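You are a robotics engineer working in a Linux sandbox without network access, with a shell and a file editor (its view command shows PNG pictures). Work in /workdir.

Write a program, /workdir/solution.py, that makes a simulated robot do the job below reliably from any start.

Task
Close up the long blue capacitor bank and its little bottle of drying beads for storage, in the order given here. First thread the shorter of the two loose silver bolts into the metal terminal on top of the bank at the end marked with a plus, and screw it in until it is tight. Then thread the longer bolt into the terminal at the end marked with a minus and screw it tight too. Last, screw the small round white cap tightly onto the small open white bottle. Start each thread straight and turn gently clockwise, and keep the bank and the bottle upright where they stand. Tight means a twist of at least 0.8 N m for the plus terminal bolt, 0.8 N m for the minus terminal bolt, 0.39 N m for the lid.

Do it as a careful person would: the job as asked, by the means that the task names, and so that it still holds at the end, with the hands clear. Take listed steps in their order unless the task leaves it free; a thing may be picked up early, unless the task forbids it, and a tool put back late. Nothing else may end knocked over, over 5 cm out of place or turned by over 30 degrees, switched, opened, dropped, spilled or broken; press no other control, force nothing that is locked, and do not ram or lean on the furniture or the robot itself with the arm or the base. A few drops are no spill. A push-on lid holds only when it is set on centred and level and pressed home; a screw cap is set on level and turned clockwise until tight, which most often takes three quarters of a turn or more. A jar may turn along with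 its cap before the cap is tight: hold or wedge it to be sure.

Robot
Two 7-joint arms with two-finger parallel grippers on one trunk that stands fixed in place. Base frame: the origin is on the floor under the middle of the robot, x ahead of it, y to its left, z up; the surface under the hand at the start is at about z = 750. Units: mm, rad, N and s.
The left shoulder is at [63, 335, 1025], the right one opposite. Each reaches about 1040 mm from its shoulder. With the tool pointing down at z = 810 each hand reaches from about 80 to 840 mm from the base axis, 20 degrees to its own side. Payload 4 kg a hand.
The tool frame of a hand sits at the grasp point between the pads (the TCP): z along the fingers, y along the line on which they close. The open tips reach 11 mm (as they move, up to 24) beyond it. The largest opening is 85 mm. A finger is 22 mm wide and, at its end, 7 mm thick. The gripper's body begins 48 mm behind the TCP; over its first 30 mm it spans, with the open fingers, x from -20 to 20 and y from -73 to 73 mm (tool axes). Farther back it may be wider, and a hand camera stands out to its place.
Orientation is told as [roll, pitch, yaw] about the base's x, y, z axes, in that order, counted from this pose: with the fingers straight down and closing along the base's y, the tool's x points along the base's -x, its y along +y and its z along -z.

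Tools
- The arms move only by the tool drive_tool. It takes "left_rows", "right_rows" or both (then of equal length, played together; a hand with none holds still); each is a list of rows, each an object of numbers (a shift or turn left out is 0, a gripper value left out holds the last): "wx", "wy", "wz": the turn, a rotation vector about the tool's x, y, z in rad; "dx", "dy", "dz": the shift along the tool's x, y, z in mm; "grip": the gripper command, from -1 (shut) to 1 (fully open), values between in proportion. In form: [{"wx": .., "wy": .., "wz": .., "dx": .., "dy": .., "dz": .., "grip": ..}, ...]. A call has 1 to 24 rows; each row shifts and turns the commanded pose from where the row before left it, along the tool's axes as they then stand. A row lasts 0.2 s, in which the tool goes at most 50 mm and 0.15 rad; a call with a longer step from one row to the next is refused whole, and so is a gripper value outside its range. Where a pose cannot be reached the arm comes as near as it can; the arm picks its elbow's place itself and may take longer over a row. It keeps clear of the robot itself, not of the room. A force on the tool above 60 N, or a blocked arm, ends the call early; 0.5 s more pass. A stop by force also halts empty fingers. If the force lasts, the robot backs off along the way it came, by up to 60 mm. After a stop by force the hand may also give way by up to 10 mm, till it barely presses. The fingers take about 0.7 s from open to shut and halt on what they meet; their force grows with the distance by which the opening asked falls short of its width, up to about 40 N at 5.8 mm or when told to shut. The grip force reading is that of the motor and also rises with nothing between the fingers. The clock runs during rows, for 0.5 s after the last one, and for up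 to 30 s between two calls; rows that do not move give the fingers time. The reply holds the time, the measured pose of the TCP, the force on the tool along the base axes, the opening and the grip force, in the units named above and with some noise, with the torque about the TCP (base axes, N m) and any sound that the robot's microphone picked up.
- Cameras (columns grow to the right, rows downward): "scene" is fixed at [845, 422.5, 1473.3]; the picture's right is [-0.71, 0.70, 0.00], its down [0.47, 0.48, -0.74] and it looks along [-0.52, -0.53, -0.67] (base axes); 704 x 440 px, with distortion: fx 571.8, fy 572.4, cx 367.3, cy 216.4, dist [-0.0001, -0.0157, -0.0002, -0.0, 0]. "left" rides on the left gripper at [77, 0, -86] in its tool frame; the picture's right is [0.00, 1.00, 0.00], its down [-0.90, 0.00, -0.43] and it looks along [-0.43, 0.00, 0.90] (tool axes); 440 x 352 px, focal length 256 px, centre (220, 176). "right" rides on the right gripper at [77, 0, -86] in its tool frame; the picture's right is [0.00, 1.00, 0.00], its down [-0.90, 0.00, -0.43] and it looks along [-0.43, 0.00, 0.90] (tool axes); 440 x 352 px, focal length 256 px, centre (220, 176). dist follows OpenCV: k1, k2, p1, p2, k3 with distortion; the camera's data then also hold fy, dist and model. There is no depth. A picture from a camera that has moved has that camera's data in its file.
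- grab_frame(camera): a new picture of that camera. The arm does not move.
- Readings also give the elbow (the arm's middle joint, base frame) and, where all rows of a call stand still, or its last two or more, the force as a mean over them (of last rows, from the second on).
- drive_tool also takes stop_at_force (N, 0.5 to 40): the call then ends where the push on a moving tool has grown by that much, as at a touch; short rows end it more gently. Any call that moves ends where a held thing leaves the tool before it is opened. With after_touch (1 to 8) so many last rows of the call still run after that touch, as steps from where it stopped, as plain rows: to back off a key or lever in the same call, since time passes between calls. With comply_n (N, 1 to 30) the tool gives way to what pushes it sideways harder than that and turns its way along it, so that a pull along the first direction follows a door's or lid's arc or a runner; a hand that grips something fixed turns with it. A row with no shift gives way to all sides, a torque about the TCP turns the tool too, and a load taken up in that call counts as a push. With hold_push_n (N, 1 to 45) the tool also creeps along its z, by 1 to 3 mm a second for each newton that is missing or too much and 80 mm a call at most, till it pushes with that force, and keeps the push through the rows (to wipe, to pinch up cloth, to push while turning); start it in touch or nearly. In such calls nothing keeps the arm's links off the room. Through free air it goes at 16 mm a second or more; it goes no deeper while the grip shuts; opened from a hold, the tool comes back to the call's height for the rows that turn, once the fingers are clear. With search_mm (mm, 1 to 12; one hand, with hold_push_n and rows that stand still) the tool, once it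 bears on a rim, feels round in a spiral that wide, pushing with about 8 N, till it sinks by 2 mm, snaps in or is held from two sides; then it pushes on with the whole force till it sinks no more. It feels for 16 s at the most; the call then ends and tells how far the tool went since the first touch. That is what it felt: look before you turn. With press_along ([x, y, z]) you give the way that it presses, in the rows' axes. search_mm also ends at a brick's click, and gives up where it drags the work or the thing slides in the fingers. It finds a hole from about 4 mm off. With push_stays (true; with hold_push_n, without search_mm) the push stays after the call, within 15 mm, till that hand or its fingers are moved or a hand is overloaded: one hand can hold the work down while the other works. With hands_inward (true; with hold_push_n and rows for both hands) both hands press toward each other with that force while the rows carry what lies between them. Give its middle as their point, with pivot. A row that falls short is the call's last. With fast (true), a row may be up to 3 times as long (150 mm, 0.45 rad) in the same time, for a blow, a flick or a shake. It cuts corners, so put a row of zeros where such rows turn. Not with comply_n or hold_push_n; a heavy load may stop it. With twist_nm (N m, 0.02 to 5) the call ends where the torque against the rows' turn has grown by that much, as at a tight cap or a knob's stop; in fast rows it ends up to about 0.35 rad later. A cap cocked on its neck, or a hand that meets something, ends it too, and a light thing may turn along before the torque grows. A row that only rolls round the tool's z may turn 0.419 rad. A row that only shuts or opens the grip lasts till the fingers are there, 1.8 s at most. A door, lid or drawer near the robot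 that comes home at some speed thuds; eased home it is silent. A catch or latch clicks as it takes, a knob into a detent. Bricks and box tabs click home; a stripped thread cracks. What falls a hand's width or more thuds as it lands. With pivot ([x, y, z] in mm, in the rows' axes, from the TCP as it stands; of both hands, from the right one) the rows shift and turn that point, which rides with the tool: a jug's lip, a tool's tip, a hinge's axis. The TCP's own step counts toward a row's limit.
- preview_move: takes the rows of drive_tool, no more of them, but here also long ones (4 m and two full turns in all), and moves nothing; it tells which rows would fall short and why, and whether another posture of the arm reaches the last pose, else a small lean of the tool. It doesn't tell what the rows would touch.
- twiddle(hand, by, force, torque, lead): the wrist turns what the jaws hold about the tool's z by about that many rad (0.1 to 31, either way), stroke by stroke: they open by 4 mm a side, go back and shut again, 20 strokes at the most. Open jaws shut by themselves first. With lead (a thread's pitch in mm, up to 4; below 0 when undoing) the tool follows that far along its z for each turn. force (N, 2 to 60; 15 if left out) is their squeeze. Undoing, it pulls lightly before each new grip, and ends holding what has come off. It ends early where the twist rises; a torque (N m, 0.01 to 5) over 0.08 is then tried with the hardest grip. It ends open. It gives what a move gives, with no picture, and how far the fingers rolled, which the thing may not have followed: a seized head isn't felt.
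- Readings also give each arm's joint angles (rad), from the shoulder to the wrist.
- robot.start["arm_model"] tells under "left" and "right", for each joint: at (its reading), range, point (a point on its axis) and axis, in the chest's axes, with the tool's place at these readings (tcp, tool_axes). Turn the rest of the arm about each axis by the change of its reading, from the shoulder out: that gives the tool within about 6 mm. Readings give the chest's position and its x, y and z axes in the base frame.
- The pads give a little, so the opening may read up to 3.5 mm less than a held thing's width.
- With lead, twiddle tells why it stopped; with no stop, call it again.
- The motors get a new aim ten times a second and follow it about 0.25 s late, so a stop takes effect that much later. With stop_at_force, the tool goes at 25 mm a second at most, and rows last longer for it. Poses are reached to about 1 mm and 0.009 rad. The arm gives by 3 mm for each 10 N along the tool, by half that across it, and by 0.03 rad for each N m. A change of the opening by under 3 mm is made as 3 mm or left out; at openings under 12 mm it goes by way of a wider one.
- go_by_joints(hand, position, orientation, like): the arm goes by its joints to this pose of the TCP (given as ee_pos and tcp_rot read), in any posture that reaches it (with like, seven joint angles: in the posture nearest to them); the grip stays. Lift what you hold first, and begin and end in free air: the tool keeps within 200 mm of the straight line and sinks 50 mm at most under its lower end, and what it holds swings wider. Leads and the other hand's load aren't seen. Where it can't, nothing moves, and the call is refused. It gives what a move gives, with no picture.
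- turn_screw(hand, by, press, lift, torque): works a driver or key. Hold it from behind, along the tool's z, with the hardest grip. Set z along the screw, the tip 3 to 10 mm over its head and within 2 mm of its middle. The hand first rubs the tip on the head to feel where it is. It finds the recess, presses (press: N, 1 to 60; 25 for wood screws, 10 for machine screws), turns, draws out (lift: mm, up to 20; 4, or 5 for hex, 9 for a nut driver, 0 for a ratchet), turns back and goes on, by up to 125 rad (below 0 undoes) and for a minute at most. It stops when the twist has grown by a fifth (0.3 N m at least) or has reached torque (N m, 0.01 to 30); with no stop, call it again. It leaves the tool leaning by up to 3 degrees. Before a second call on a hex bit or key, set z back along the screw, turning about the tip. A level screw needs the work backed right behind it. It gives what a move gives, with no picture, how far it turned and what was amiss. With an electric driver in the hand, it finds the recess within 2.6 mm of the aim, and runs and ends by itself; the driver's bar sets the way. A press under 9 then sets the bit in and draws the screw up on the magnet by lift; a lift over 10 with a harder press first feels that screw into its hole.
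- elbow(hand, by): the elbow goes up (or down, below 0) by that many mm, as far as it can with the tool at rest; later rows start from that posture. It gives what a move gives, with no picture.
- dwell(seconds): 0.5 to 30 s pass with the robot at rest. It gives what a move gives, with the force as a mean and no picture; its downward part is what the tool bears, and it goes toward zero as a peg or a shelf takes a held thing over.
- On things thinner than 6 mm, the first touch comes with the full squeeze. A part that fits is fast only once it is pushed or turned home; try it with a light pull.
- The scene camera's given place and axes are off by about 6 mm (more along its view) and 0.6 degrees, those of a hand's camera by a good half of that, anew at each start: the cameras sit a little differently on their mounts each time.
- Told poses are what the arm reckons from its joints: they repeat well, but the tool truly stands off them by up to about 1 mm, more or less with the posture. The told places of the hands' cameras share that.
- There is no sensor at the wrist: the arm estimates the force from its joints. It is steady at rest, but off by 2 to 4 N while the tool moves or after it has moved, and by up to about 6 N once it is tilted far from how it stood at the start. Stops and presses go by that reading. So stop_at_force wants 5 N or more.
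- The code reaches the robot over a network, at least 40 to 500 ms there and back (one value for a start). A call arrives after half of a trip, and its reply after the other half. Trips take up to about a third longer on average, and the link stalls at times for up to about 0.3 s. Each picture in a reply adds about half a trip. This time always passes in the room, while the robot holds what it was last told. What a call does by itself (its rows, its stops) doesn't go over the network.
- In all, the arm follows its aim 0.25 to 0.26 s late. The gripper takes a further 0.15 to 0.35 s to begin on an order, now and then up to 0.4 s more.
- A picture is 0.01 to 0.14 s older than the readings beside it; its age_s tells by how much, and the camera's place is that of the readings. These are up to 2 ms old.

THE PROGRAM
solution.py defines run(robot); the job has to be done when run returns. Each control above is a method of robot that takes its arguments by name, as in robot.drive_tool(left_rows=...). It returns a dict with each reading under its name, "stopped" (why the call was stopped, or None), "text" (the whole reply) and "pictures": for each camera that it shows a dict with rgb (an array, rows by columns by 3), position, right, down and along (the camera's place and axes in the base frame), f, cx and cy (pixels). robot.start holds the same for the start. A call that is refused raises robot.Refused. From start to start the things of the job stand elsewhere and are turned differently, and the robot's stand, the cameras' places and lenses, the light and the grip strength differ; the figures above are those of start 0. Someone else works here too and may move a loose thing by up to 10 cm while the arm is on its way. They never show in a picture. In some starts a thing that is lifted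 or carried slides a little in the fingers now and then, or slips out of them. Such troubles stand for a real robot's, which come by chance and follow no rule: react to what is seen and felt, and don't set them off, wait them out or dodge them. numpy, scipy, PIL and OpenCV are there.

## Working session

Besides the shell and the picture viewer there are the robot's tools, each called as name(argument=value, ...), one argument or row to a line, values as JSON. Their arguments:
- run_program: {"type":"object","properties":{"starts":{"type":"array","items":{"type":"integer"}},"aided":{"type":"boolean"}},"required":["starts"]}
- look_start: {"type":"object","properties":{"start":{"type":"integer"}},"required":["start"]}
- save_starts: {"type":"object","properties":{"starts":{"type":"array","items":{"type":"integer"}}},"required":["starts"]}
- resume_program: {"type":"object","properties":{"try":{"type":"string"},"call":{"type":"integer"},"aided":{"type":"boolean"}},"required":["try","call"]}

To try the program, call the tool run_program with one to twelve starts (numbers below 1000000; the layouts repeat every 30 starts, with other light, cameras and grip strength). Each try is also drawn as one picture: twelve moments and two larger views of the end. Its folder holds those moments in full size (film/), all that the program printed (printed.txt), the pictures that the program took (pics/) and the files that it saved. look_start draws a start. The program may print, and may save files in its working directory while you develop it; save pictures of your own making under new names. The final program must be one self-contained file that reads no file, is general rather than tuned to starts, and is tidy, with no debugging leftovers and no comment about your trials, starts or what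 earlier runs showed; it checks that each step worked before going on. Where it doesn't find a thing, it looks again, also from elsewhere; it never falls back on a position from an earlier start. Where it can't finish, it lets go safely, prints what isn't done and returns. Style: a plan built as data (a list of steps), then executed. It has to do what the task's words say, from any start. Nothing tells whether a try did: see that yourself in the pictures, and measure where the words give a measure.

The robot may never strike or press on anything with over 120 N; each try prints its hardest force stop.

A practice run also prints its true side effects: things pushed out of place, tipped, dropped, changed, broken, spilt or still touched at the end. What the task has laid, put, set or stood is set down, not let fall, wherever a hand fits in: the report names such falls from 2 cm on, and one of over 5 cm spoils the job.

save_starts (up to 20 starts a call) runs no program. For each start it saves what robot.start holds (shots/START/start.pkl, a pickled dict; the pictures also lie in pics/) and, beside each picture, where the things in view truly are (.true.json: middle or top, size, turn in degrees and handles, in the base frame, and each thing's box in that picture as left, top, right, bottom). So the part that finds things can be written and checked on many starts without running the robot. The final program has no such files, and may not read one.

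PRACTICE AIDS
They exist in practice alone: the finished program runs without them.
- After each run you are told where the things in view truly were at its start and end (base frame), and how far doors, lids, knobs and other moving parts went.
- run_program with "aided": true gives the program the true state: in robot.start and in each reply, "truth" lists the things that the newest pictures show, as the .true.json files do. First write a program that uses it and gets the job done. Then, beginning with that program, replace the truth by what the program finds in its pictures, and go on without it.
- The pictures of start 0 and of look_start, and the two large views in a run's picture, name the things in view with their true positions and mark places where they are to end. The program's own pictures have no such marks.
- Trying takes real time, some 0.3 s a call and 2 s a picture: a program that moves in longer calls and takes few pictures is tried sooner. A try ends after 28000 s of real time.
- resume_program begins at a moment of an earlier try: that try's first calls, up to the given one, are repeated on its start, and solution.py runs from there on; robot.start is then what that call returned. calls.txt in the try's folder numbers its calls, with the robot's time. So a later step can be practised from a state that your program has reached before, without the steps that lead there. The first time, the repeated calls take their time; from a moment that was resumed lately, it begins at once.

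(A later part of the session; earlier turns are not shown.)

```bash
cd /workdir/dev; cat p_find.py p_arm.py
```

```text
def score_map(view, kind, centre, half, step):
    score, height = KINDS[kind]
    layer = functools.lru_cache(None)(lambda z: Patch(view, at_height(centre, z), half, step))
    return layer(height), score(layer)


def support(views, kind, point):
    """How much the better half of the views that take in point show such a thing there."""
    scores = []
    for view in views:
        if view.sees(point, 10):
            patch, score = score_map(view, kind, point, 45, 1.0)
            scores.append(score[np.linalg.norm(patch.points - point, axis=-1) < 7].max())
    return np.mean(sorted(scores + [0.0], reverse=True)[:max(2, (len(scores) + 1) // 2)])


def spots(views, kind):
    """Places where some view shows what may be such a thing."""
    peaks, places = [], []
    for view in views:
        patch, score = score_map(view, kind, view.on_plane(view.middle, TABLE), 380, 1.25)
        peaks += patch.peaks(score, 0.12)[:4]
    for _, place in sorted(peaks, key=lambda peak: -peak[0]):
        if all(apart(place, other) > 12 for other in places):
            places.append(place)
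    return places


def candidates(views, kind):
    """Support and place of each spot, best first."""
    return sorted(((support(views, kind, place), place) for place in spots(views, kind)), key=lambda found: -found[0])


def bolt_parts(tip, axis, length):
    """Rim points of a bolt's shank, washer, nut, flange and head."""
    across, t = unit(np.cross(axis, [0.3, 0.1, 1.0])), np.arange(24)[:, None] * np.pi / 12
    ring = np.cos(t) * across + np.sin(t) * np.cross(axis, across)
    sizes = [(0, length - 7, 4), (WASHER_UP - 1.6, WASHER_UP, WASHER_RADIUS), (10, 18, 7),
             (length - 8, length - 6, FLANGE_RADIUS), (length - 6, length - 0.5, 7)]
    return [np.r_[tip + low * axis + radius * ring, tip + high * axis + radius * ring] for low, high, radius in sizes]


def correlate(image, kernel):
    return cv2.matchTemplate(np.asarray(image, np.float32), np.asarray(kernel, np.float32), cv2.TM_CCORR)


def silhouette_match(view, parts, search):
    """For each level shift of the parts: how well edges follow their outline, and how much of it is in sight."""
    z = np.vstack(parts)[:, 2].mean()
    flat = [view.place + (part - view.place) * (z - view.place[2]) / (part[:, 2:] - view.place[2]) for part in parts]
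    low, high = np.vstack(flat).min(0), np.vstack(flat).max(0)
    centre, half = (low + high) / 2, int((high - low).max() / 2) + 9
    patch, mask = Patch(view, centre, half + search, 1.0), np.zeros((4 * half + 2,) * 2, np.uint8)
    for part in flat:
        corners = np.rint(((part - centre)[:, :2] + half + 0.25) * 32).astype(np.int32)
        cv2.fillConvexPoly(mask, cv2.convexHull(corners), 1, shift=4)
    mask = cv2.resize(mask.astype(np.float32), None, fx=0.5, fy=0.5, interpolation=cv2.INTER_AREA)
    down, right = np.gradient(cv2.GaussianBlur(mask, (0, 0), 0.7))
    rim = np.hypot(down, right)
    outline = (right + 1j * down) ** 2 / (rim + 1e-6) / rim.sum()
    band = abs(cv2.distanceTransform((mask < 0.5).astype(np.uint8), cv2.DIST_L2, 3) - 2.5 * patch.pixel - 3) < 2
    bank = cv2.morphologyEx(patch.blue().astype(np.uint8), cv2.MORPH_OPEN, np.ones((5, 5)))
    free = (1 - cv2.dilate(bank, np.ones((7, 7)))) * patch.seen
    edges = sum(correlate(part(patch.grain) * free, part(outline)) for part in (np.real, np.imag))
    return cv2.dilate(edges, np.ones((3, 3))) - 0.5 * correlate(patch.busy * free, band / band.sum()), correlate(free, rim / rim.sum())


def bolt_match(views, tip, axis, length, search=8):
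    """How much the views show a bolt of that length and direction near tip, and where its tip then is."""
    total, weights = np.zeros((2 * search + 1,) * 2), 0.3
    for view in views:
        if view.sees(np.array([tip, tip + length * axis]), 8).all() and apart(view.place, tip) < 1.5 * (view.place[2] - tip[2]):
            match, in_sight = silhouette_match(view, bolt_parts(tip, axis, length), search)
            weight = in_sight * min(1.0, 1.2 / view.pixel_size(tip)) ** 2
            total, weights = total + weight * match, weights + weight * in_sight
    score = total / weights
    y, x = np.unravel_index(score.argmax(), score.shape)
    return score[y, x], tip + [x - search, y - search, 0]


def cross_bar(views, terminal, other):
    """How dark the cross bar of the sign beside a terminal is, as a share of its long bar."""
    along = unit(at_height(other - terminal, 0))
    span = np.arange(-24, 25) * 0.5
    grid = at_height(terminal, BANK_TOP) + (SIGN_INWARD + span[None, :, None]) * along + span[:, None, None] * np.cross(UP, along)
    bar = np.zeros((23, 23))
    for columns in (slice(1, 8), slice(15, 22)):
        bar[10:13, columns], bar[5:8, columns], bar[15:18, columns] = -2, 1, 1
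    sums = np.zeros(2)
    for view in views:
        tone = np.log(view.colours(grid)[..., 2] + 10)
        tone = np.minimum(tone, np.median(tone) + 0.1)
        long_bar, cross = correlate(tone, bar), correlate(tone, bar.T)
        best = (long_bar + 0.5 * cross.clip(0)).argmax()
        sums += cross.flat[best], long_bar.flat[best]
    return sums[0] / max(sums[1], 4.0)


def other_things(views, bare):
    """Points of the table, 20 mm apart, that no view shows bare; the table is bare round the point bare."""
    patches = [Patch(view, np.array([560.0, 0.0, TABLE]), 760, 2.5) for view in views]
    points = patches[0].points
    free, seen = np.zeros((2,) + points.shape[:2], np.uint8)
    for view, patch in zip(views, patches):
        near = patch.seen & (np.linalg.norm(points - view.place, axis=-1) < 620)
        calm = near & (patch.mean(patch.busy, 5) < 0.25) & patch.plain()
        if calm.sum() > 100:
            shade = np.log((cv2.blur(patch.rgb, (3, 3)) + 8) / (np.median(patch.rgb[calm], 0) + 8))
            alike = calm & (abs(shade - shade[..., 1:2]).max(-1) < 0.22) & (shade[..., 1] > -0.9)
            free |= cv2.morphologyEx(alike.astype(np.uint8), cv2.MORPH_OPEN, np.ones((7, 7)))
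            seen |= near
    labels = cv2.connectedComponents(free)[1]
    around = labels[(free > 0) & (np.linalg.norm(points - bare, axis=-1) < 100)]
    if not len(around):
        return np.zeros((0, 3))
    table, hull = (labels == np.bincount(around).argmax()).astype(np.uint8), np.zeros_like(free)
    cv2.fillConvexPoly(hull, cv2.convexHull(cv2.findNonZero(table)), 1)
    things = cv2.morphologyEx(cv2.erode(hull, np.ones((13, 13))) & seen & (1 - table), cv2.MORPH_OPEN, np.ones((9, 9)))
    return points[::8, ::8][(things - cv2.erode(things, np.ones((17, 17))))[::8, ::8] > 0]

BODY_BALLS = np.array(
    [(0, 51, -62, 17), (0, -51, -62, 17), (0, 0, -62, 20), (0, 0, -125, 42), (80, 0, -100, 24), (0, 0, -175, 46), (55, 0, -160, 30)]
    + [(43 * np.cos(t), 43 * np.sin(t), -92, 11) for t in np.arange(12) * np.pi / 6])
JOINT_FREEDOM = np.array([1, 1, 0.1, 1, 1, 1, 1])


def clearance(balls, posts, table=True):
    """Least gap between balls (x, y, z, radius) and upright posts and walls or the table."""
    gap = balls[..., 2] - (TABLE if table else -np.inf)
    for start, end, radius, top in posts:
        along, offset = np.subtract(end, start)[:2], balls[..., :2] - start[:2]
        share = np.clip(offset @ along / (along @ along + 1e-9), 0, 1)
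        beside = np.linalg.norm(offset - share[..., None] * along, axis=-1) - radius
        above = balls[..., 2] - top
        gap = np.minimum(gap, np.where((beside > 0) & (above > 0), np.hypot(beside, above), np.maximum(beside, above)))
    return (gap - balls[..., 3]).min(-1)


def hand_balls(position, axes, opening):
    """Balls that fill the hand: first four for the fingers, then the body with its camera."""
    fingers = [(0, side * (opening / 2 + out), z, 11) for side in (1, -1) for out, z in [(-2, 8), (19, -23)]]
    balls = np.r_[fingers, BODY_BALLS]
    centres = position[..., None, :] + balls[:, :3] @ np.swapaxes(axes, -1, -2)
    return np.concatenate([centres, np.broadcast_to(balls[:, 3:], centres.shape[:-1] + (1,))], -1)


def roll_pitch_yaw(axes):
    return Rotation.from_matrix(axes @ np.diag([-1.0, 1.0, -1.0])).as_euler("xyz").tolist()


def row(shift=(0, 0, 0), rotation=(0, 0, 0)):
    return dict(zip(("dx", "dy", "dz", "wx", "wy", "wz"), map(float, (*shift, *rotation))))


def grip_row(opening):
    return {"grip": float(np.clip(opening / 42.5 - 1, -1, 1))}


class Link:
    """The line to the robot, with the newest readings."""

    def __init__(self, robot):
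        self.robot, self.readings = robot, robot.start

    def call(self, tool, **arguments):
        self.readings = getattr(self.robot, tool)(**arguments)
        return self.readings

    def drive(self, rows, **options):
        """Play rows ({arm: rows}); tells whether the call was stopped early."""
        count = max(map(len, rows.values()))
        for first in range(0, count, 24):
            part = {f"{arm.name}_rows": (own + [{}] * (count - len(own)))[first:first + 24] for arm, own in rows.items()}
            if self.call("drive_tool", **part, **options)["stopped"]:
                return True
        return False


class Arm:
    """One arm with its joint model, its gripper and its camera."""

    def __init__(self, link, name):
        self.link, self.name, self.camera_error = link, name, np.zeros(6)
        start = link.robot.start
        model, chest, axes = start["arm_model"][name], np.array(start["chest position"]), np.array(start["chest axes"])
        self.rest, self.limits = np.array(model["at"]), np.array(model["range"]).T
        self.pivots, self.hinges = np.array(model["point"]) @ axes + chest, np.array(model["axis"]) @ axes
        self.rest_tcp, self.rest_axes = np.array(model["tcp"]) @ axes + chest, rigid(np.array(model["tool_axes"]) @ axes).T
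        self.shoulder, self.spin = self.pivots[1], np.sign(self.hinges[6] @ self.rest_axes[:, 2])

    def read(self, what):
        return np.array(self.link.readings[f"{self.name}_{what}"], float)

    @property
    def position(self):
        return self.read("ee_pos")

    @property
    def axes(self):
        return Rotation.from_euler("xyz", self.read("tcp_rot")).as_matrix() @ np.diag([-1.0, 1.0, -1.0])

    @property
    def opening(self):
        return float(self.read("opening"))

    def view(self):
        return View(self.link.robot.grab_frame(camera=self.name)["pictures"][self.name], self.camera_error)

    @property
    def angle(self):
        """The bearing of the camera's side of the hand."""
        return bearing(np.cross(self.axes[:, 1], -UP))

    def twist(self, point):
        """The clockwise torque that the hand puts on what it holds, about the upright line through point."""
        return self.read("wrist_torque")[2] + np.cross(self.position - point, self.read("contact_force"))[2] / 1000

    def facing(self, point):
        return bearing(point - self.shoulder)

    def stretch(self, position, axes):
        return np.linalg.norm(position - WRIST_BACK * axes[..., 2] - self.shoulder, axis=-1)

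    def frames(self, joints):
        """TCP, tool axes, joint pivots and joint hinges for each row of joint angles."""
        rotation, shift, pivots, hinges = np.eye(3)[None], np.zeros((len(joints), 3)), [], []
        for pivot, hinge, angles in zip(self.pivots, self.hinges, (joints - self.rest).T):
            pivots.append(rotation @ pivot + shift)
            rotation = rotation @ turn(np.outer(angles, hinge))
            hinges.append(rotation @ hinge)
            shift = pivots[-1] - rotation @ pivot
        return rotation @ self.rest_tcp + shift, rotation @ self.rest_axes, np.stack(pivots, 1), np.stack(hinges, 1)

    def solve(self, positions, axes, joints, rounds=40):
        """Joint angles that reach the poses from the given ones, and which of them do."""
        for _ in range(rounds):
            tcp, tool, pivots, hinges = self.frames(joints)
            error = np.c_[(positions - tcp) / 400, turn_of(axes @ np.swapaxes(tool, 1, 2))]
            moves = np.concatenate([np.cross(hinges, tcp[:, None] - pivots) / 400, hinges], -1) * JOINT_FREEDOM[:, None]
            step = (moves @ np.linalg.solve(np.swapaxes(moves, 1, 2) @ moves + 0.002 * np.eye(6), error[..., None]))[..., 0]
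            step /= np.maximum(abs(step).max(1, keepdims=True) / 0.4, 1)
            joints = np.clip(joints + step * JOINT_FREEDOM, self.limits[0] + 0.1, self.limits[1] - 0.1)
        return joints, abs(error).max(1) < 0.004

    def follow(self, poses, scatter):
        """Joint angles along a series of poses, sought from a raised elbow, and which series are reached."""
        position, axes = poses[0]
        joints = scatter + [0, 0.6, 0, 1.6, 0, 0.6, 0]
        facing = self.facing(position - WRIST_BACK * axes[..., 2])
        joints[:, 0] -= self.spin * facing
        joints[:, 6] -= self.spin * wrap(bearing(np.cross(axes[..., 1], -UP)) - facing)
        series, reached = [], True
        for pose in poses:
            joints, there = self.solve(*pose, joints)
            reached = reached & there & (abs(joints - series[-1]).max(1) < 1.8 if series else True)
            series.append(joints)
        return series, reached

    def slack(self, series):
        return np.min([np.minimum(joints - self.limits[0], self.limits[1] - joints).min(1) for joints in series], 0)

    def link_balls(self, joints):
        """Balls that fill the upper arm, the forearm and the wrist."""
        pivots = self.frames(joints)[2]
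        centres = np.stack([pivots[:, i] + share * (pivots[:, j] - pivots[:, i])
                            for i, j, count in ((1, 3, 6), (3, 5, 5), (5, 6, 3)) for share in np.arange(count) / count][3:], 1)
        return np.concatenate([centres, np.full(centres.shape[:-1] + (1,), 50.0)], -1)

    def rows_to(self, position, axes, step=40.0):
        """Rows for a straight move; the wrist rolls the way that its last joint allows."""
        start, now = self.position, self.axes
        change = now.T @ axes
        roll = np.arctan2(change[1, 0] - change[0, 1], change[0, 0] + change[1, 1])
        swing = turn_of(change @ turn(-roll * UP))
        last = self.read("joint angles")[6] + self.spin * (roll - now[2, 2] * wrap(self.facing(position) - self.facing(start)))
        roll += self.spin * (wrap(last) - last)
        count = int(max(np.linalg.norm(position - start) / step, np.hypot(roll, np.linalg.norm(swing)) / 0.14)) + 1
        path = [now @ turn(swing * i / count) @ turn(roll * UP * i / count) for i in range(count + 1)]
        return [row(a.T @ (position - start) / count, turn_of(a.T @ b)) for a, b in zip(path, path[1:])]

    def rows_about(self, point, angle, sink=0.0, step=0.14):
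        """Rows that turn the tool clockwise about the upright line through point."""
        count = int(abs(angle) / step) + 1
        offset = self.position - point
        shift = turn(-angle / count * UP) @ offset - offset - sink / count * UP
        return [row(shift @ self.axes, -angle / count * UP @ self.axes)] * count

    def drive(self, rows, **options):
        return self.link.drive({self: rows}, **options)

    def move(self, position, axes=None, step=40.0, within=None, **options):
        """Go straight to a pose; with within, correct until the TCP is that near."""
        axes = self.axes if axes is None else axes
        for _ in range(4):
            if self.drive(self.rows_to(position, axes, step) + [{}], **options):
                raise Setback(f"the {self.name} hand was {self.link.readings['stopped']}")
            miss = np.linalg.norm(self.position - position)
            if miss < (within or 4.0):
                break
        if miss > 8:
            raise OutOfReach(f"the {self.name} hand cannot reach {np.round(position)}")

    def lower(self, most, force=5.0):
        """Go down until the tool touches something; tells whether it did."""
        return self.drive([row(-UP @ self.axes)] * int(np.ceil(most)), stop_at_force=force)

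    def grip(self, opening):
        self.drive([grip_row(opening), {}, {}])
        return self.opening

    def swing_to(self, position, axes, joints):
        """Change over to a planned posture in free air; tells whether the robot did."""
        try:
            self.link.call("go_by_joints", hand=self.name, position=position.tolist(),
                           orientation=roll_pitch_yaw(axes), like=joints.tolist())
        except self.link.robot.Refused as reason:
            print(f"The {self.name} arm cannot swing over: {reason}")
            return False
        return np.linalg.norm(self.position - position) < 15


    def swing_upright(self, position, axes):
        """Go to a pose in free air with the elbow raised, where all joints have room."""
        joints = self.follow([(position[None], axes[None])], np.zeros((1, 7)))[0][0][0]
        if abs(joints - self.read("joint angles")).max() < 0.9 or not self.swing_to(position, axes, joints):
            self.move(position, axes)
```

```bash
cd /workdir/dev; cat p_plan.py d_truth.py
```

```text
Hold = collections.namedtuple("Hold", "dip past low swing opening")
Turning = collections.namedtuple("Turning", "first stroke dip favour")
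Stance = collections.namedtuple("Stance", "merit holder turner hold angle joints turning")

WASHER_HOLD = Hold(dip=np.radians(10), past=6.0, low=BANK_TOP + 1, swing=0.46, opening=40.0)
BOTTLE_HOLD = Hold(dip=np.radians(10), past=10.0, low=TABLE + 27, swing=0.0, opening=51.0)
WASHER_TURNINGS = [Turning(first, WASHER_HOLD.swing, dip, favour) for first in (QUARTER, -QUARTER)
                   for dip, favour in [(QUARTER, 1.0), (QUARTER - 0.1, 0.5)]]
CAP_TURNINGS = [Turning(first, stroke, QUARTER, favour * (1 - 0.1 * abs(first - stroke / 2)))
                for stroke, favour in [(QUARTER, 1.0), (QUARTER / 2, 0.6)]
                for first in np.linspace(stroke - 2.2, 2.2, 9)]


def side_pose(point, angle, hold, back=0.0, lift=0.0):
    """Pose of a nearly level hand whose lowest pad corner lies a little past the axis at point."""
    axes = pointing(angle, hold.dip)
    corner = at_height(point, hold.low + lift) + (hold.past - back) * heading(angle)
    return corner - axes @ [-PAD_HALF_WIDTH, 0, FINGERTIP], axes


def tips_at(point, angle, dip=QUARTER):
    """Pose of a hand from above whose shut fingertips are at point."""
    axes = pointing(angle, dip)
    return point - FINGERTIP * axes[..., 2], axes


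def gap_between(balls, others):
    offsets = balls[..., :, None, :3] - others[..., None, :, :3]
    return (np.linalg.norm(offsets, axis=-1) - balls[..., :, None, 3] - others[..., None, :, 3]).min((-1, -2))


def side_holds(holder, posts, point, hold):
    """Merit, bearing and first posture of each way to hold from the side, with balls for its arm and hand."""
    angles = np.repeat(np.arange(60) * np.pi / 30, 12)
    scatter = np.random.default_rng(0).uniform(-1, 1, (len(angles), 7)) * [0.6, 0.3, 1.2, 0.2, 2.5, 1.5, 2.5]
    poses = [side_pose(point, angles, hold, BACK_OFF, SWING_HEIGHT - hold.low), side_pose(point, angles, hold, BACK_OFF),
             side_pose(point, angles, hold), side_pose(point, angles - hold.swing, hold)]
    joints, reached = holder.follow(poses, scatter)
    links = np.stack([holder.link_balls(posture) for posture in joints], 1)
    hands = np.stack([hand_balls(*pose, hold.opening) for pose in poses], 1)
    resting = 4 if hold.low > BANK_TOP else 0
    merits = np.clip([reached, clearance(hands[..., resting:, :], posts, table=False).min(1) / 8,
                      clearance(links, posts).min(1) / 50, holder.slack(joints) / 0.4,
                      ramp(holder.frames(joints[2])[2][:, 3, 2], TABLE + 150, TABLE + 450)], 0, 1).prod(0)
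    best = (np.argsort(-merits.reshape(60, -1), 1)[:, :3] + 12 * np.arange(60)[:, None]).ravel()
    return [(merits[i], angles[i], joints[0][i], links[i, 2:], hands[i, 2]) for i in best if merits[i] > 0.01]


def top_holds(turner, posts, point, dip):
    """Merit of reaching point from above at each of 60 bearings, with balls for the arm and the hand."""
    bearings = np.arange(60) * np.pi / 30
    pose = tips_at(np.tile(point, (60, 1)), bearings, dip)
    (joints,), reached = turner.follow([pose], np.zeros((60, 7)))
    hands, links = hand_balls(*pose, 40.0), turner.link_balls(joints)
    room = clearance(hands[:, 4 if point[2] > BANK_TOP else 0:], posts, table=False)
    return reached * ramp(abs(wrap(bearings - turner.facing(point))), 3.0, 2.0) * ramp(room, 0, 8), links, hands


def stances(arms, posts, point, hold, turnings, liking=np.ones_like):
    """Ways for one hand to hold from the side while the other turns from above at point, best first."""
    found = []
    for holder, turner in (arms, arms[::-1]):
        above = {dip: top_holds(turner, posts, point, dip) for dip in {turning.dip for turning in turnings}}
        for merit, angle, joints, links, hand in side_holds(holder, posts, point, hold):
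            for turning in turnings:
                ease, upper_links, upper_hand = above[turning.dip]
                swept = np.rint((angle + turning.first - np.linspace(0, turning.stroke, 9)) * 30 / np.pi).astype(int) % 60
                upper = np.r_[upper_links[swept[4]], upper_hand[swept[4]]]
                between = min(gap_between(links, upper).min(), gap_between(hand, upper_links[swept[4]]))
                total = merit * turning.favour * ease[swept].min() * ramp(between, 0, 70) * liking(angle)
                found.append(Stance(total, holder, turner, hold, angle, joints, turning))
    return sorted((stance for stance in found if stance.merit > 0.01), key=lambda stance: -stance.merit)
import pickle
def truth_places(job):
    T={}
    for t in job.link.robot.start.get('truth',[]): T[t['name']]=t
    for o in job.raw:
        for t in o.get('truth',[]): T[t['name']]=t
    b=T['supercapacitor bank']; u=heading(np.radians(b['yaw'])); c=np.array(b['centre'])
    job.places={'plus':at_height(c-159.2*u,893),'minus':at_height(c+166.8*u,893),'short bolt':at_height(T['plus terminal bolt']['centre'],759.3),'long bolt':at_height(T['minus terminal bolt']['centre'],759.3),'cap':at_height(T['lid']['centre'],762),'bottle':at_height(T['silica gel bottle']['centre'],814)}
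    return T
def hook(job,robot):
    job.raw=[]; g=robot.grab_frame
    class P:
        def __getattr__(s,k): return getattr(robot,k)
        def grab_frame(s,camera):
            o=g(camera=camera); job.raw.append(o); return o
    job.link.robot=P()
    c=job.link.call; f=open('trace.txt','w')
    def call(tool,**k):
        o=c(tool,**k)
        for h in ('left','right'):
            if h+'_rows' in k or k.get('hand')==h:
                print(o['t'],tool[:5],h[0],len(k.get(h+'_rows',[])),o[h+'_ee_pos'],np.round(np.degrees(o[h+'_tcp_rot'])).astype(int).tolist(),np.round(o[h+'_joint angles'],1).tolist(),'el',np.round(o[h+'_elbow']).astype(int).tolist(),'F',o[h+'_contact_force'],o[h+'_opening'],(o['stopped'] or '')[:90],extra(o) or '',file=f,flush=True)
        return o
    job.link.call=call
def st(arm,tag): say(tag,arm.position,'yaw',np.degrees(arm.read('tcp_rot')),'F',arm.read('contact_force'),'T',arm.read('wrist_torque'),arm.opening,(arm.link.readings['stopped'] or '')[:20], extra(arm.link.readings))
def extra(o): return [l for l in o['text'].split('\n') if l and not l.startswith(('left_','right_','chest','t:','left joints allow','right joints allow','stopped'))]
def tr(job,cam,*names):
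    o=job.link.robot.grab_frame(camera=cam)
    for t in o.get('truth',[]):
        if any(n in t['name'] for n in names): print('      truth',t['name'],t['centre'],t.get('yaw'),t.get('tilt'),t.get('now'))
def verbose(job,*arms):
    c=job.link.call
    def call(tool,**k):
        o=c(tool,**k)
        for a in arms: st(a,'    . '+a.name[0])
        return o
    job.link.call=call
```

```bash
cd /workdir/dev; cat p_job.py; cat e30.py
```

```text
def say(*a):
    print(*[np.round(x, 2).tolist() if isinstance(x, np.ndarray) else round(float(x), 2) if isinstance(x, float) else x for x in a])


class Job:
    def __init__(self, robot):
        self.link = Link(robot)
        self.left, self.right = self.arms = Arm(self.link, "left"), Arm(self.link, "right")
        self.places, self.mounted, self.bottle_turn = {}, {}, 0.0

    # Getting about

    def posts(self, without=()):
        """What stands on the table, as upright posts and walls: start, end, radius, top."""
        sizes = {name: (WASHER_RADIUS, TABLE + length) for name, length in BOLT_LENGTH.items()}
        sizes.update(cap=(CAP_RADIUS, TABLE + CAP_HEIGHT), bottle=(21.0, MOUTH_Z))
        posts = [(self.places["plus"], self.places["minus"], BANK_RADIUS, TERMINAL_Z)] if "plus" in self.places else []
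        for name, (radius, top) in sizes.items():
            if name in self.mounted and name not in without:
                posts.append((self.places[self.mounted[name]],) * 2 + (radius, top + TERMINAL_Z - TABLE))
            elif name in self.places and name not in without:
                posts.append((self.places[name],) * 2 + (radius, top))
        return posts

    def floor(self, start, end, hanging=0.0):
        """The lowest TCP height at which an upright hand passes from start to end."""
        path = np.c_[np.linspace(start[:2], end[:2], 20), np.full(20, TABLE + 1000), np.zeros(20)]
        tops = [top for a, b, radius, top in self.posts() if clearance(path, [(a, b, radius, np.inf)], table=False) < 110]
        return max(tops + [TABLE + 70]) + FINGERTIP + hanging + 12

    def travel(self, arm, position, axes, hanging=0.0, **options):
        """Up, across and down."""
        height = self.floor(arm.position, position, hanging)
        if arm.position[2] < height - 3:
            arm.move(at_height(arm.position, height))
        if position[2] < height - 3:
            arm.move(at_height(position, height), axes)
        arm.move(position, axes, **options)

    def berth(self, arm):
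        place = np.array([480.0, 1.75 * arm.shoulder[1], SWING_HEIGHT])
        return place, pointing(arm.facing(place))

    def park(self, arm, hanging=0.0):
        place, axes = self.berth(arm)
        if apart(arm.position, place) > 20:
            with contextlib.suppress(OutOfReach):
                self.travel(arm, place, axes, hanging)
            arm.swing_upright(place, axes)

    def other(self, arm):
        return self.right if arm is self.left else self.left

    def survey(self):
        self.views = [(arm, self.link.robot.start["pictures"][arm.name]) for arm in self.arms]
        for arm in self.arms:
            arm.swing_upright(*self.berth(arm))
        for arm, outlooks in zip(self.arms, OUTLOOKS):
            for x, y, degrees in outlooks:
                arm.move(np.array([x, y, SWING_HEIGHT + 10]), pointing(np.radians(degrees)))
                self.views.append((arm, arm.view().picture))
            self.park(arm)

    def calibrate(self, name):
        arm = getattr(self, name)
        self.park(self.other(arm))
        cap, views, centres = self.places["cap"], [], []
        for side, back, aside, rise in [(1, 60, 0, 120), (1, 10, -60, 0), (1, 10, 60, 0), (-1, 10, -60, 0), (-1, 10, 60, 0), (-1, 60, 0, 120)]:
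            axes = pointing(arm.facing(cap) + side * QUARTER)
            place = cap - axes @ [back, aside, 0]
            self.travel(arm, at_height(place, self.floor(cap, cap) + rise), axes)
            views.append(arm.view())
            centre, _, quality = fit_outline(views[-1], cap, 25, CAP_RADIUS)
            if quality < 0.4:
                raise Setback("the cap is not where it was")
            centres.append(centre)
        error, cap, misfit = mount_error(views, centres)
        say("CAL", name, error * [1, 1, 1, 1000, 1000, 1000], cap, misfit)
        if misfit > 1.0:
            raise Setback("the sightings of the cap disagree")
        arm.camera_error, self.places["cap"] = error, cap
        self.park(arm)

    def sight(self, view, what, guess, search, *half_axes):
        centre, angle, quality = fit_outline(view, guess, search, *half_axes)
        say("  sight", what, centre, np.degrees(angle), quality)
        if quality < 0.3:
            raise Setback(f"the {what} is not where it was")
        return centre, angle

    # Picking up

    def pick(self, arm, name, radius, tips_z, dip, width):
        """Take a thing from above; gives its seen centre in the tool's axes."""
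        place = self.places[name]
        angles = arm.facing(place) + np.radians(np.arange(-120, 121, 10))
        poses = tips_at(at_height(place, tips_z), angles, dip)
        room = clearance(hand_balls(*poses), self.posts([name]), table=False)
        angle = angles[np.argmax(np.minimum(room, 25) - 3 * abs(angles - arm.facing(place)))]
        self.park(self.other(arm))
        arm.grip(width + 17)
        self.travel(arm, *tips_at(at_height(place, tips_z + 45), angle, dip), within=1.5)
        place, _ = self.sight(arm.view(), name, place, 14, radius)
        arm.move(*tips_at(at_height(place, tips_z + 18), angle, dip), within=0.5)
        self.places[name] = place = self.sight(arm.view(), name, place, 4, radius)[0]
        arm.move(*tips_at(at_height(place, tips_z), angle, dip), step=5, within=0.5, stop_at_force=10)
        opening = arm.grip(0)
        st(arm, "  gripped")
        held = (place - arm.position) @ arm.axes
        if abs(opening - width) > 2.5:
            raise Setback(f"the fingers missed the {name}")
        arm.move(arm.position + 25 * UP, step=10)
        if abs(arm.opening - width) > 2.5:
            raise Setback(f"the {name} slipped from the fingers")
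        del self.places[name]
        return held

    # Bolts

    def threading_hand(self, bolt, terminal):
        """The arm, its dip and half its stroke with which a bolt is best carried and turned."""
        head = self.places[bolt] + (BOLT_LENGTH[bolt] - WASHER_UP) * UP
        over = self.places[terminal] + (BOLT_LENGTH[bolt] + 10) * UP
        for dip, half in [(QUARTER, QUARTER), (QUARTER - 0.15, np.pi / 3), (QUARTER - 0.3, np.pi / 3)]:
            stretch = {arm: max(arm.stretch(*tips_at(over, arm.facing(over) + half, dip)),
                                arm.stretch(*tips_at(head, arm.facing(head) + np.pi / 3, dip))) for arm in self.arms}
            arm = min(stretch, key=stretch.get)
            if stretch[arm] < LONGEST_STRETCH:
                return arm, dip, half
        raise Setback(f"the {terminal} terminal is out of reach")

    def thread(self, bolt, terminal):
        arm, dip, half = self.threading_hand(bolt, terminal)
        grip_up = BOLT_LENGTH[bolt] - 4.2 + 5 * np.cos(dip)
        washer = self.pick(arm, bolt, WASHER_RADIUS, TABLE + grip_up, dip, 13.5)
        down, hole, seen = -UP @ arm.axes, self.places[terminal], []
        for side in (-1, 1):
            position, axes = tips_at(hole + (grip_up + 14) * UP, arm.facing(hole) + side * half, dip)
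            self.travel(arm, position - 45 * heading(arm.facing(hole) + side * half), axes, hanging=grip_up, within=1.5)
            view = arm.view()
            in_hand, _ = self.sight(view, bolt, arm.position + arm.axes @ washer, 6, WASHER_RADIUS)
            seen.append([(in_hand - arm.position) @ arm.axes, self.sight(view, "terminal", hole, 14, TERMINAL_RADIUS)[0]])
        washer, hole = np.mean(seen, 0)
        say("  washer", washer, "hole", hole)
        self.places[terminal] = hole
        self.start_thread(arm, hole, washer + WASHER_UP * down, dip, half)
        self.mounted[bolt] = terminal
        self.run_down(arm, hole, arm.position[2] + FINGERTIP * arm.axes[2, 2], dip, half)

    def start_thread(self, arm, hole, tip, dip, half):
        """Set the bolt on its hole and turn it under a light push until it withstands a pull."""
        axes = pointing(arm.facing(hole) + half, dip)
        down = -UP @ axes
        for offset in [0 * UP, 0 * UP, *1.8 * heading(np.arange(6) * np.pi / 3)]:
            arm.move(hole + offset + 5 * UP - axes @ tip, axes, step=15, within=0.5)
            if not arm.lower(12):
                raise Setback("the bolt did not meet the terminal")
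            st(arm, "  touch")
            arm.drive(arm.rows_about(hole + offset, 2 * half), hold_push_n=6, press_along=down.tolist())
            height = arm.position[2]
            st(arm, "  turned")
            arm.drive([row(-down)] * 9 + [{}])
            st(arm, "  pulled")
            if arm.position[2] < height + 2.5:
                arm.drive([row(5 * down), {}])
                return
        raise Setback("the thread did not catch")

    def run_down(self, arm, hole, tips_z, dip, half):
        """Turn a started bolt stroke by stroke until it is seated."""
        turned, stalls = 2 * half, 0
        for _ in range(int(1.6 * THREAD_DEPTH / PITCH * np.pi / half)):
            arm.grip(26)
            arm.move(*tips_at(at_height(hole, tips_z), arm.facing(hole) + half, dip), within=0.7)
            if not 11.5 < arm.grip(0) < 16.5:
                raise Setback("the fingers missed the bolt's head")
            before = arm.angle
            stopped = arm.drive(arm.rows_about(hole, 2 * half, PITCH * half / np.pi), twist_nm=0.22)
            gone = wrap(before - arm.angle - half) + half
            stalls = stalls + 1 if stopped and (gone < 1.0 or not stalls) else int(stopped)
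            st(arm, f"  stroke {gone:.2f} total {(turned + gone) / 2 / np.pi:.2f}")
            turned, tips_z = turned + gone, tips_z - PITCH * gone / (2 * np.pi)
            if stalls == 2:
                break
        arm.grip(30)
        arm.move(arm.position + 14 * UP)

    # Two hands at one thing

    def take_stance(self, options, point, hold, width):
        """Swing a hand into the first of the stances that the robot accepts, a little short of point."""
        for stance in options[:6]:
            holder = stance.holder
            self.park(stance.turner)
            self.park(holder)
            holder.grip(width)
            say("  stance", stance.merit, holder.name, np.degrees(stance.angle), np.degrees(stance.turner_angle), np.degrees(stance.turner_dip), stance.joints)
            if holder.swing_to(*side_pose(point, stance.angle, hold, BACK_OFF, SWING_HEIGHT - hold.low), stance.joints):
                holder.move(*side_pose(point, stance.angle, hold, BACK_OFF, 12), within=1.5)
                say("   joints", holder.read("joint angles"), holder.read("elbow"))
                return stance
        raise Setback("the arms find no way to work there together")

    def gateway(self, stance, point, height):
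        """Where the upper hand passes, beside the holding one, on its way in and out."""
        across = heading(stance.angle + QUARTER)
        return at_height(point + 130 * across * np.sign(across @ (stance.turner.shoulder - point)), height)

    def leave_stance(self, stance, point, hold, height):
        holder, turner = stance.holder, stance.turner
        turner.move(at_height(turner.position, height))
        turner.move(self.gateway(stance, point, height))
        self.park(turner)
        holder.move(holder.position - BACK_OFF * heading(holder.angle) + 12 * UP)
        holder.move(at_height(holder.position, SWING_HEIGHT))
        holder.swing_upright(*self.berth(holder))

    def tighten(self, bolt, terminal):
        hold, top = WASHER_HOLD, TERMINAL_Z + BOLT_LENGTH[bolt] - THREAD_DEPTH
        washer = at_height(self.places[terminal], TERMINAL_Z + WASHER_UP - THREAD_DEPTH)
        turnings = [(side, side - hold.swing, dip, favour) for side in (QUARTER, -QUARTER)
                    for dip, favour in [(QUARTER, 1.0), (QUARTER - 0.1, 0.5)]]
        options = stances(self.arms, self.posts([bolt]) + TRUNK, washer, hold, TABLE + 190, turnings)
        stance = self.take_stance(options, washer, hold, 42)
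        holder, turner = stance.holder, stance.turner
        holder.move(*side_pose(washer, stance.angle, hold, 30, 12), within=1.0)
        centre, _ = self.sight(holder.view(), "washer", washer, 5, WASHER_RADIUS)
        holder.move(*side_pose(centre, stance.angle, hold, 0, 5), step=12, within=0.6, stop_at_force=10)
        touched = holder.lower(12)
        st(holder, f"  side touch {touched}")
        holder.drive([row(UP @ holder.axes), {}])
        holder.grip(0)
        st(holder, "  side grip")
        turner.grip(38)
        axes = pointing(stance.turner_angle, stance.turner_dip)
        self.travel(turner, self.gateway(stance, washer, TABLE + 200), axes)
        turner.move(*tips_at(at_height(washer, BANK_TOP + 36), stance.turner_angle, stance.turner_dip), within=0.5, stop_at_force=10)
        touched = turner.lower(48)
        st(turner, f"  top touch {touched}")
        turner.drive([row(UP @ turner.axes), {}])
        turner.grip(0)
        st(turner, "  top grip"); st(holder, "  side"); tr(self, turner.name, "terminal bolt", "bank")
        zero = {arm: arm.twist(washer) for arm in self.arms}
        for _ in range(12):
            self.link.drive({arm: arm.rows_about(point, 0.04, step=0.021) + [{}] * 3 for arm, point in [(holder, centre), (turner, washer)]})
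            say("   T", holder.twist(centre), turner.twist(washer), holder.opening, turner.opening, holder.read("contact_force"), turner.read("contact_force"), np.degrees(turner.angle))
            tr(self, turner.name, "terminal bolt")
        self.link.drive({arm: [grip_row(40), {}, {}] for arm in self.arms})
        tr(self, turner.name, "terminal bolt", "bank")
        self.leave_stance(stance, washer, hold, TABLE + 200)
def cap_bottle(self):
    hold=BOTTLE_HOLD
    arm=self.left; b=self.places['bottle']
    self.travel(arm, at_height(b-40*heading(arm.facing(b)),900), pointing(arm.facing(b)))
    mouth,lie=self.sight(arm.view(),'bottle',b,14,*MOUTH_AXES); self.places['bottle']=mouth
    liking=lambda a: 0.4+0.6*ramp(abs(wrap(2*(lie-a+0.7))/2),1.05,0.8)
    turnings=[(c+0.78,c-0.78,QUARTER,1-0.2*abs(c)) for c in (0,.78,-.78,1.5,-1.5)]
    options=stances(self.arms,self.posts(['bottle','cap'])+TRUNK,mouth,hold,840,turnings,liking)
    turner=options[0].turner; options=[s for s in options if s.turner is turner]
    held=self.pick(turner,'cap',CAP_RADIUS,TABLE+2.5,QUARTER,30.4)
    stance=self.take_stance(options,mouth,hold,64); holder=stance.holder
    holder.move(*side_pose(mouth,stance.angle,hold,45,12),within=1.0)
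    try: self.sight(holder.view(),'bottle',mouth,6,*MOUTH_AXES)
    except Setback as e: print(e)
    holder.move(*side_pose(mouth,stance.angle,hold),step=12,within=0.6,stop_at_force=10)
    holder.grip(0); st(holder,'side grip'); tr(self,holder.name,'bottle')
    axes=pointing(stance.turner_angle)
    self.travel(turner,self.gateway(stance,mouth,TABLE+200),axes)
    turner.move(at_height(mouth,935),axes,within=1.0)
    view=turner.view()
    mouth,_=self.sight(view,'bottle',mouth,6,*MOUTH_AXES)
    cap,_=self.sight(view,'cap',turner.position+turner.axes@held,5,CAP_RADIUS)
    say('held',held,(cap-turner.position)@turner.axes); held=(cap-turner.position)@turner.axes
    turner.move(mouth+(CAP_HEIGHT+5)*UP-axes@held,axes,step=25,within=0.5,stop_at_force=10)
    st(turner,'over'); tr(self,turner.name,'lid','bottle')
    say('touch',turner.lower(20)); st(turner,'touch'); tr(self,turner.name,'lid','bottle')
    return stance,mouth
def run(robot):
    job=Job(robot); hook(job,robot)
    T=truth_places(job)
    for a in job.arms: a.swing_upright(*job.berth(a))
    job.calibrate('left'); job.calibrate('right')
    stance,mouth=cap_bottle(job); t,h=stance.turner,stance.holder
    for k in range(7):
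        for i in range(3):
            stopped=t.drive(t.rows_about(mouth,np.pi/6,step=0.1)+[{}]*2,hold_push_n=6,twist_nm=0.45)
            st(t,f'{k} {i}'); say('    twist',t.twist(mouth),h.twist(mouth),h.opening); tr(job,t.name,'lid','bottle')
            if stopped: break
        if stopped: break
        t.grip(42); z=t.position[2]
        t.move(at_height(mouth,z),pointing(stance.turner_angle),within=0.7); t.grip(0); st(t,'regrip')
```

```bash
cd /workdir/dev; cat lib.py t2.py e33.py e31.py e32.py common.py mont.py; ls ../runs | tail -30; ls ../shots | head -40; cat t11.py
```

```text
import sys; sys.path.insert(0,'/workdir/dev')
from common import *
for _f in 'p_head p_see p_fit p_find p_arm p_plan p_job d_truth'.split(): exec(compile(open(f'/workdir/dev/{_f}.py').read(),_f+'.py','exec'))
class Fake:
    def __init__(s,n): s.start=load(n); s.start['truth']=list(truth(n).values())
def fakejob(n):
    job=Job(Fake(n)); job.raw=[]; job.T=truth_places(job); return job
from lib import *
import time
p=np.array([0,0,809.])
H=hand_balls(*side_pose(p,0.,BOTTLE_HOLD),30.)
print([ (d,round(float(gap_between(H[4:],hand_balls(*tips_at(p,np.radians(d)),42.)[4:])))) for d in range(0,181,10)])
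def one(n):
    try: job=fakejob(n)
    except KeyError as e: return f'{n} missing'
    out=[]; t0=time.time()
    for name,bolt in (('plus','short bolt'),('minus','long bolt'),('bottle',None)):
        p=job.places[name]
        if bolt:
            job.mounted[bolt]=name
            S=stances(job.arms,job.posts([bolt])+TRUNK,at_height(p,BANK_TOP+1),WASHER_HOLD,WASHER_TURNINGS)
        else:
            bt=np.radians(job.T['silica gel bottle']['yaw'])
            lik=lambda a: 0.4+0.6*ramp(abs(wrap(2*(bt-a+0.7))/2),1.05,0.8)
            S=stances(job.arms,job.posts(['bottle','cap'])+TRUNK,at_height(p,809),BOTTLE_HOLD,CAP_TURNINGS,lik)
        if not S: out.append(f'{name} {p[:2].round()} NONE'); continue
        s=S[0]; out.append(' '.join(map(str,(name[:2],'%.2f'%s.merit,s.holder.name[0],round(np.degrees(wrap(s.angle))),np.degrees(s.turning[:3]).round().astype(int)))))
    return f'{n} '+' | '.join(out)+f' lie {round(np.degrees(wrap(2*(bt-s.angle))/2))} {job.places["bottle"][:2]} %.0fs'%(time.time()-t0)
import multiprocessing as mp
with mp.Pool(2) as P: print('\n'.join(P.map(one,range(30))))
def run(robot):
    job=Job(robot); hook(job,robot); job.survey(); D={'survey':[(a.name,p) for a,p in job.views],'close':[]}
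    try: T=truth_places(job)
    except KeyError as e:
        print('missing',e); D['raw']=[o.get('truth') for o in job.raw]; pickle.dump(D,open('data.pkl','wb')); return
    D['T']=T; D['places']=dict(job.places); n=len(job.raw)
    try:
        job.calibrate('left'); job.calibrate('right')
        D['cal']=[(list(o['pictures'])[0],list(o['pictures'].values())[0]) for o in job.raw[n:]]
        D['err']={a.name:a.camera_error for a in job.arms}
        for name in ('short bolt','long bolt','plus','minus','bottle'):
            p=job.places[name]; arm=job.left if p[1]>0 else job.right
            job.park(job.other(arm))
            for side in (-1,1):
                a=arm.facing(p)+side*QUARTER
                q=at_height(p-15*heading(a),job.floor(p,p)+25)
                job.travel(arm,q,pointing(a))
                D['close'].append((name,arm.name,arm.view().picture))
    except Setback as e: print('SETBACK',e)
    D['T2']=truth_places(job)
    pickle.dump(D,open('data.pkl','wb'))
def run(robot):
    job=Job(robot); hook(job,robot); a=job.left
    a.swing_upright(*job.berth(a))
    a.swing_to(np.array([373.,380,1074]),pointing(-QUARTER,np.radians(10)),np.array([-1.17,0.69,-0.6,1.84,-0.71,1.64,2.4]))
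    def probe(dip,roll,op,z0):
        ax=pointing(-QUARTER,np.radians(dip))@turn(np.radians(roll)*UP)
        a.grip(op)
        a.move(np.array([373.,380,850]),ax)
        a.move(np.array([373.,380,z0]),ax,within=1.0,stop_at_force=8)
        t=a.drive([row(-1.5*UP@a.axes)]*60,stop_at_force=5)
        a.drive([{}]*3)
        say(dip,roll,op,t,'h',a.position[2]-750,np.degrees(np.arcsin(-a.axes[2,2])),a.read('contact_force'),a.read('wrist_torque'))
        a.move(a.position+40*UP)
    for d in (3,7,10,15,20,30): probe(d,0,50,815)
    for d in (10,): probe(d,-30,50,825); probe(d,-60,50,835)
    for op in (30,64):
        for d in (5,20,35,50): probe(d,-90,op,835)
def run(robot):
    job=Job(robot); L,R=job.arms
    t,h=(L,R) if L.position[2]>R.position[2] else (R,L)
    def yaw():
        T={x['name']:x for x in robot.grab_frame(camera=t.name)['truth']}
        return [(T[n]['yaw'],T[n]['centre']) for n in('lid','silica gel bottle') if n in T]
    c=t.position.copy(); a0=t.angle
    t.grip(42); t.move(c,pointing(a0+1.2),within=0.7); t.grip(0); say('shut',t.twist(c),h.twist(c),t.read('grasp_force'),yaw())
    for i in range(24):
        t.drive(t.rows_about(c,0.04,step=0.05)+[{}]*2)
        say(round(np.degrees(t.angle),1),'T',t.twist(c),h.twist(c),t.opening,h.opening,'F',t.read('contact_force'),h.read('contact_force'),yaw(),extra(job.link.readings))
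    t.grip(42); say('open',t.twist(c),h.twist(c),yaw())
import pickle, json, glob, numpy as np, cv2
def load(s): return pickle.load(open(f'/workdir/shots/{s}/start.pkl','rb'))
def truth(s):
    T={}
    for c in ['scene','right','left']:
        for t in json.load(open(f'/workdir/shots/{s}/pics/000_{c}.true.json'))['things']:
            T.setdefault(t['name'],t)
    return T
import sys,cv2,numpy as np
out=sys.argv[1]; n=int(sys.argv[2]); sc=float(sys.argv[3]); ims=[]
for f in sys.argv[4:]:
    im=cv2.imread(f); im=cv2.resize(im,None,fx=sc,fy=sc,interpolation=cv2.INTER_CUBIC)
    if ims: im=cv2.resize(im,ims[0].shape[1::-1])
    cv2.putText(im,f.split('/')[-1],(3,14),0,0.5,(0,255,255),1); ims.append(im)
while len(ims)%n: ims.append(ims[0]*0)
cv2.imwrite(out,np.vstack([np.hstack(ims[i:i+n]) for i in range(0,len(ims),n)]))
017_start5
018_start6
019_start6
020_start6
021_start6
022_start6
023_start6
024_start6
025_start6
026_start6
027_start6
028_start6
029_start6
030_start0
030_start6
031_start6
032_start0
033_start6
034_start60
034_start61
034_start62
034_start63
034_start64
034_start65
034_start66
034_start67
034_start68
034_start69
034_start70
034_start71
0
1
10
11
12
13
14
15
16
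17
18
19
2
20
21
22
23
24
25
26
27
28
29
3
4
5
6
7
8
9
from lib import *
import glob
for d in sorted(glob.glob('../runs/034_*')):
    D=pickle.load(open(d+'/data.pkl','rb')); P=D['places']; o=[]
    for n,m in(('plus','minus'),('minus','plus')):
        vs=[View(p,D['err'][a]) for k,a,p in D['close'] if k==n]
        sv=[v for v in (View(p,D['err'][a]) for a,p in D['survey']) if v.sees(P[n],30) and v.pixel_size(P[n])<1.3]
        o+=[n,round(cross_bar(vs,P[n],P[m]),2),[round(float(cross_bar([v],P[n],P[m])),2) for v in vs],len(sv),round(cross_bar(sv,P[n],P[m]),2)]
    print(d[-2:],*o,len(other_things([View(p,D['err'][a]) for a,p in D['survey']],P['cap'])))
```

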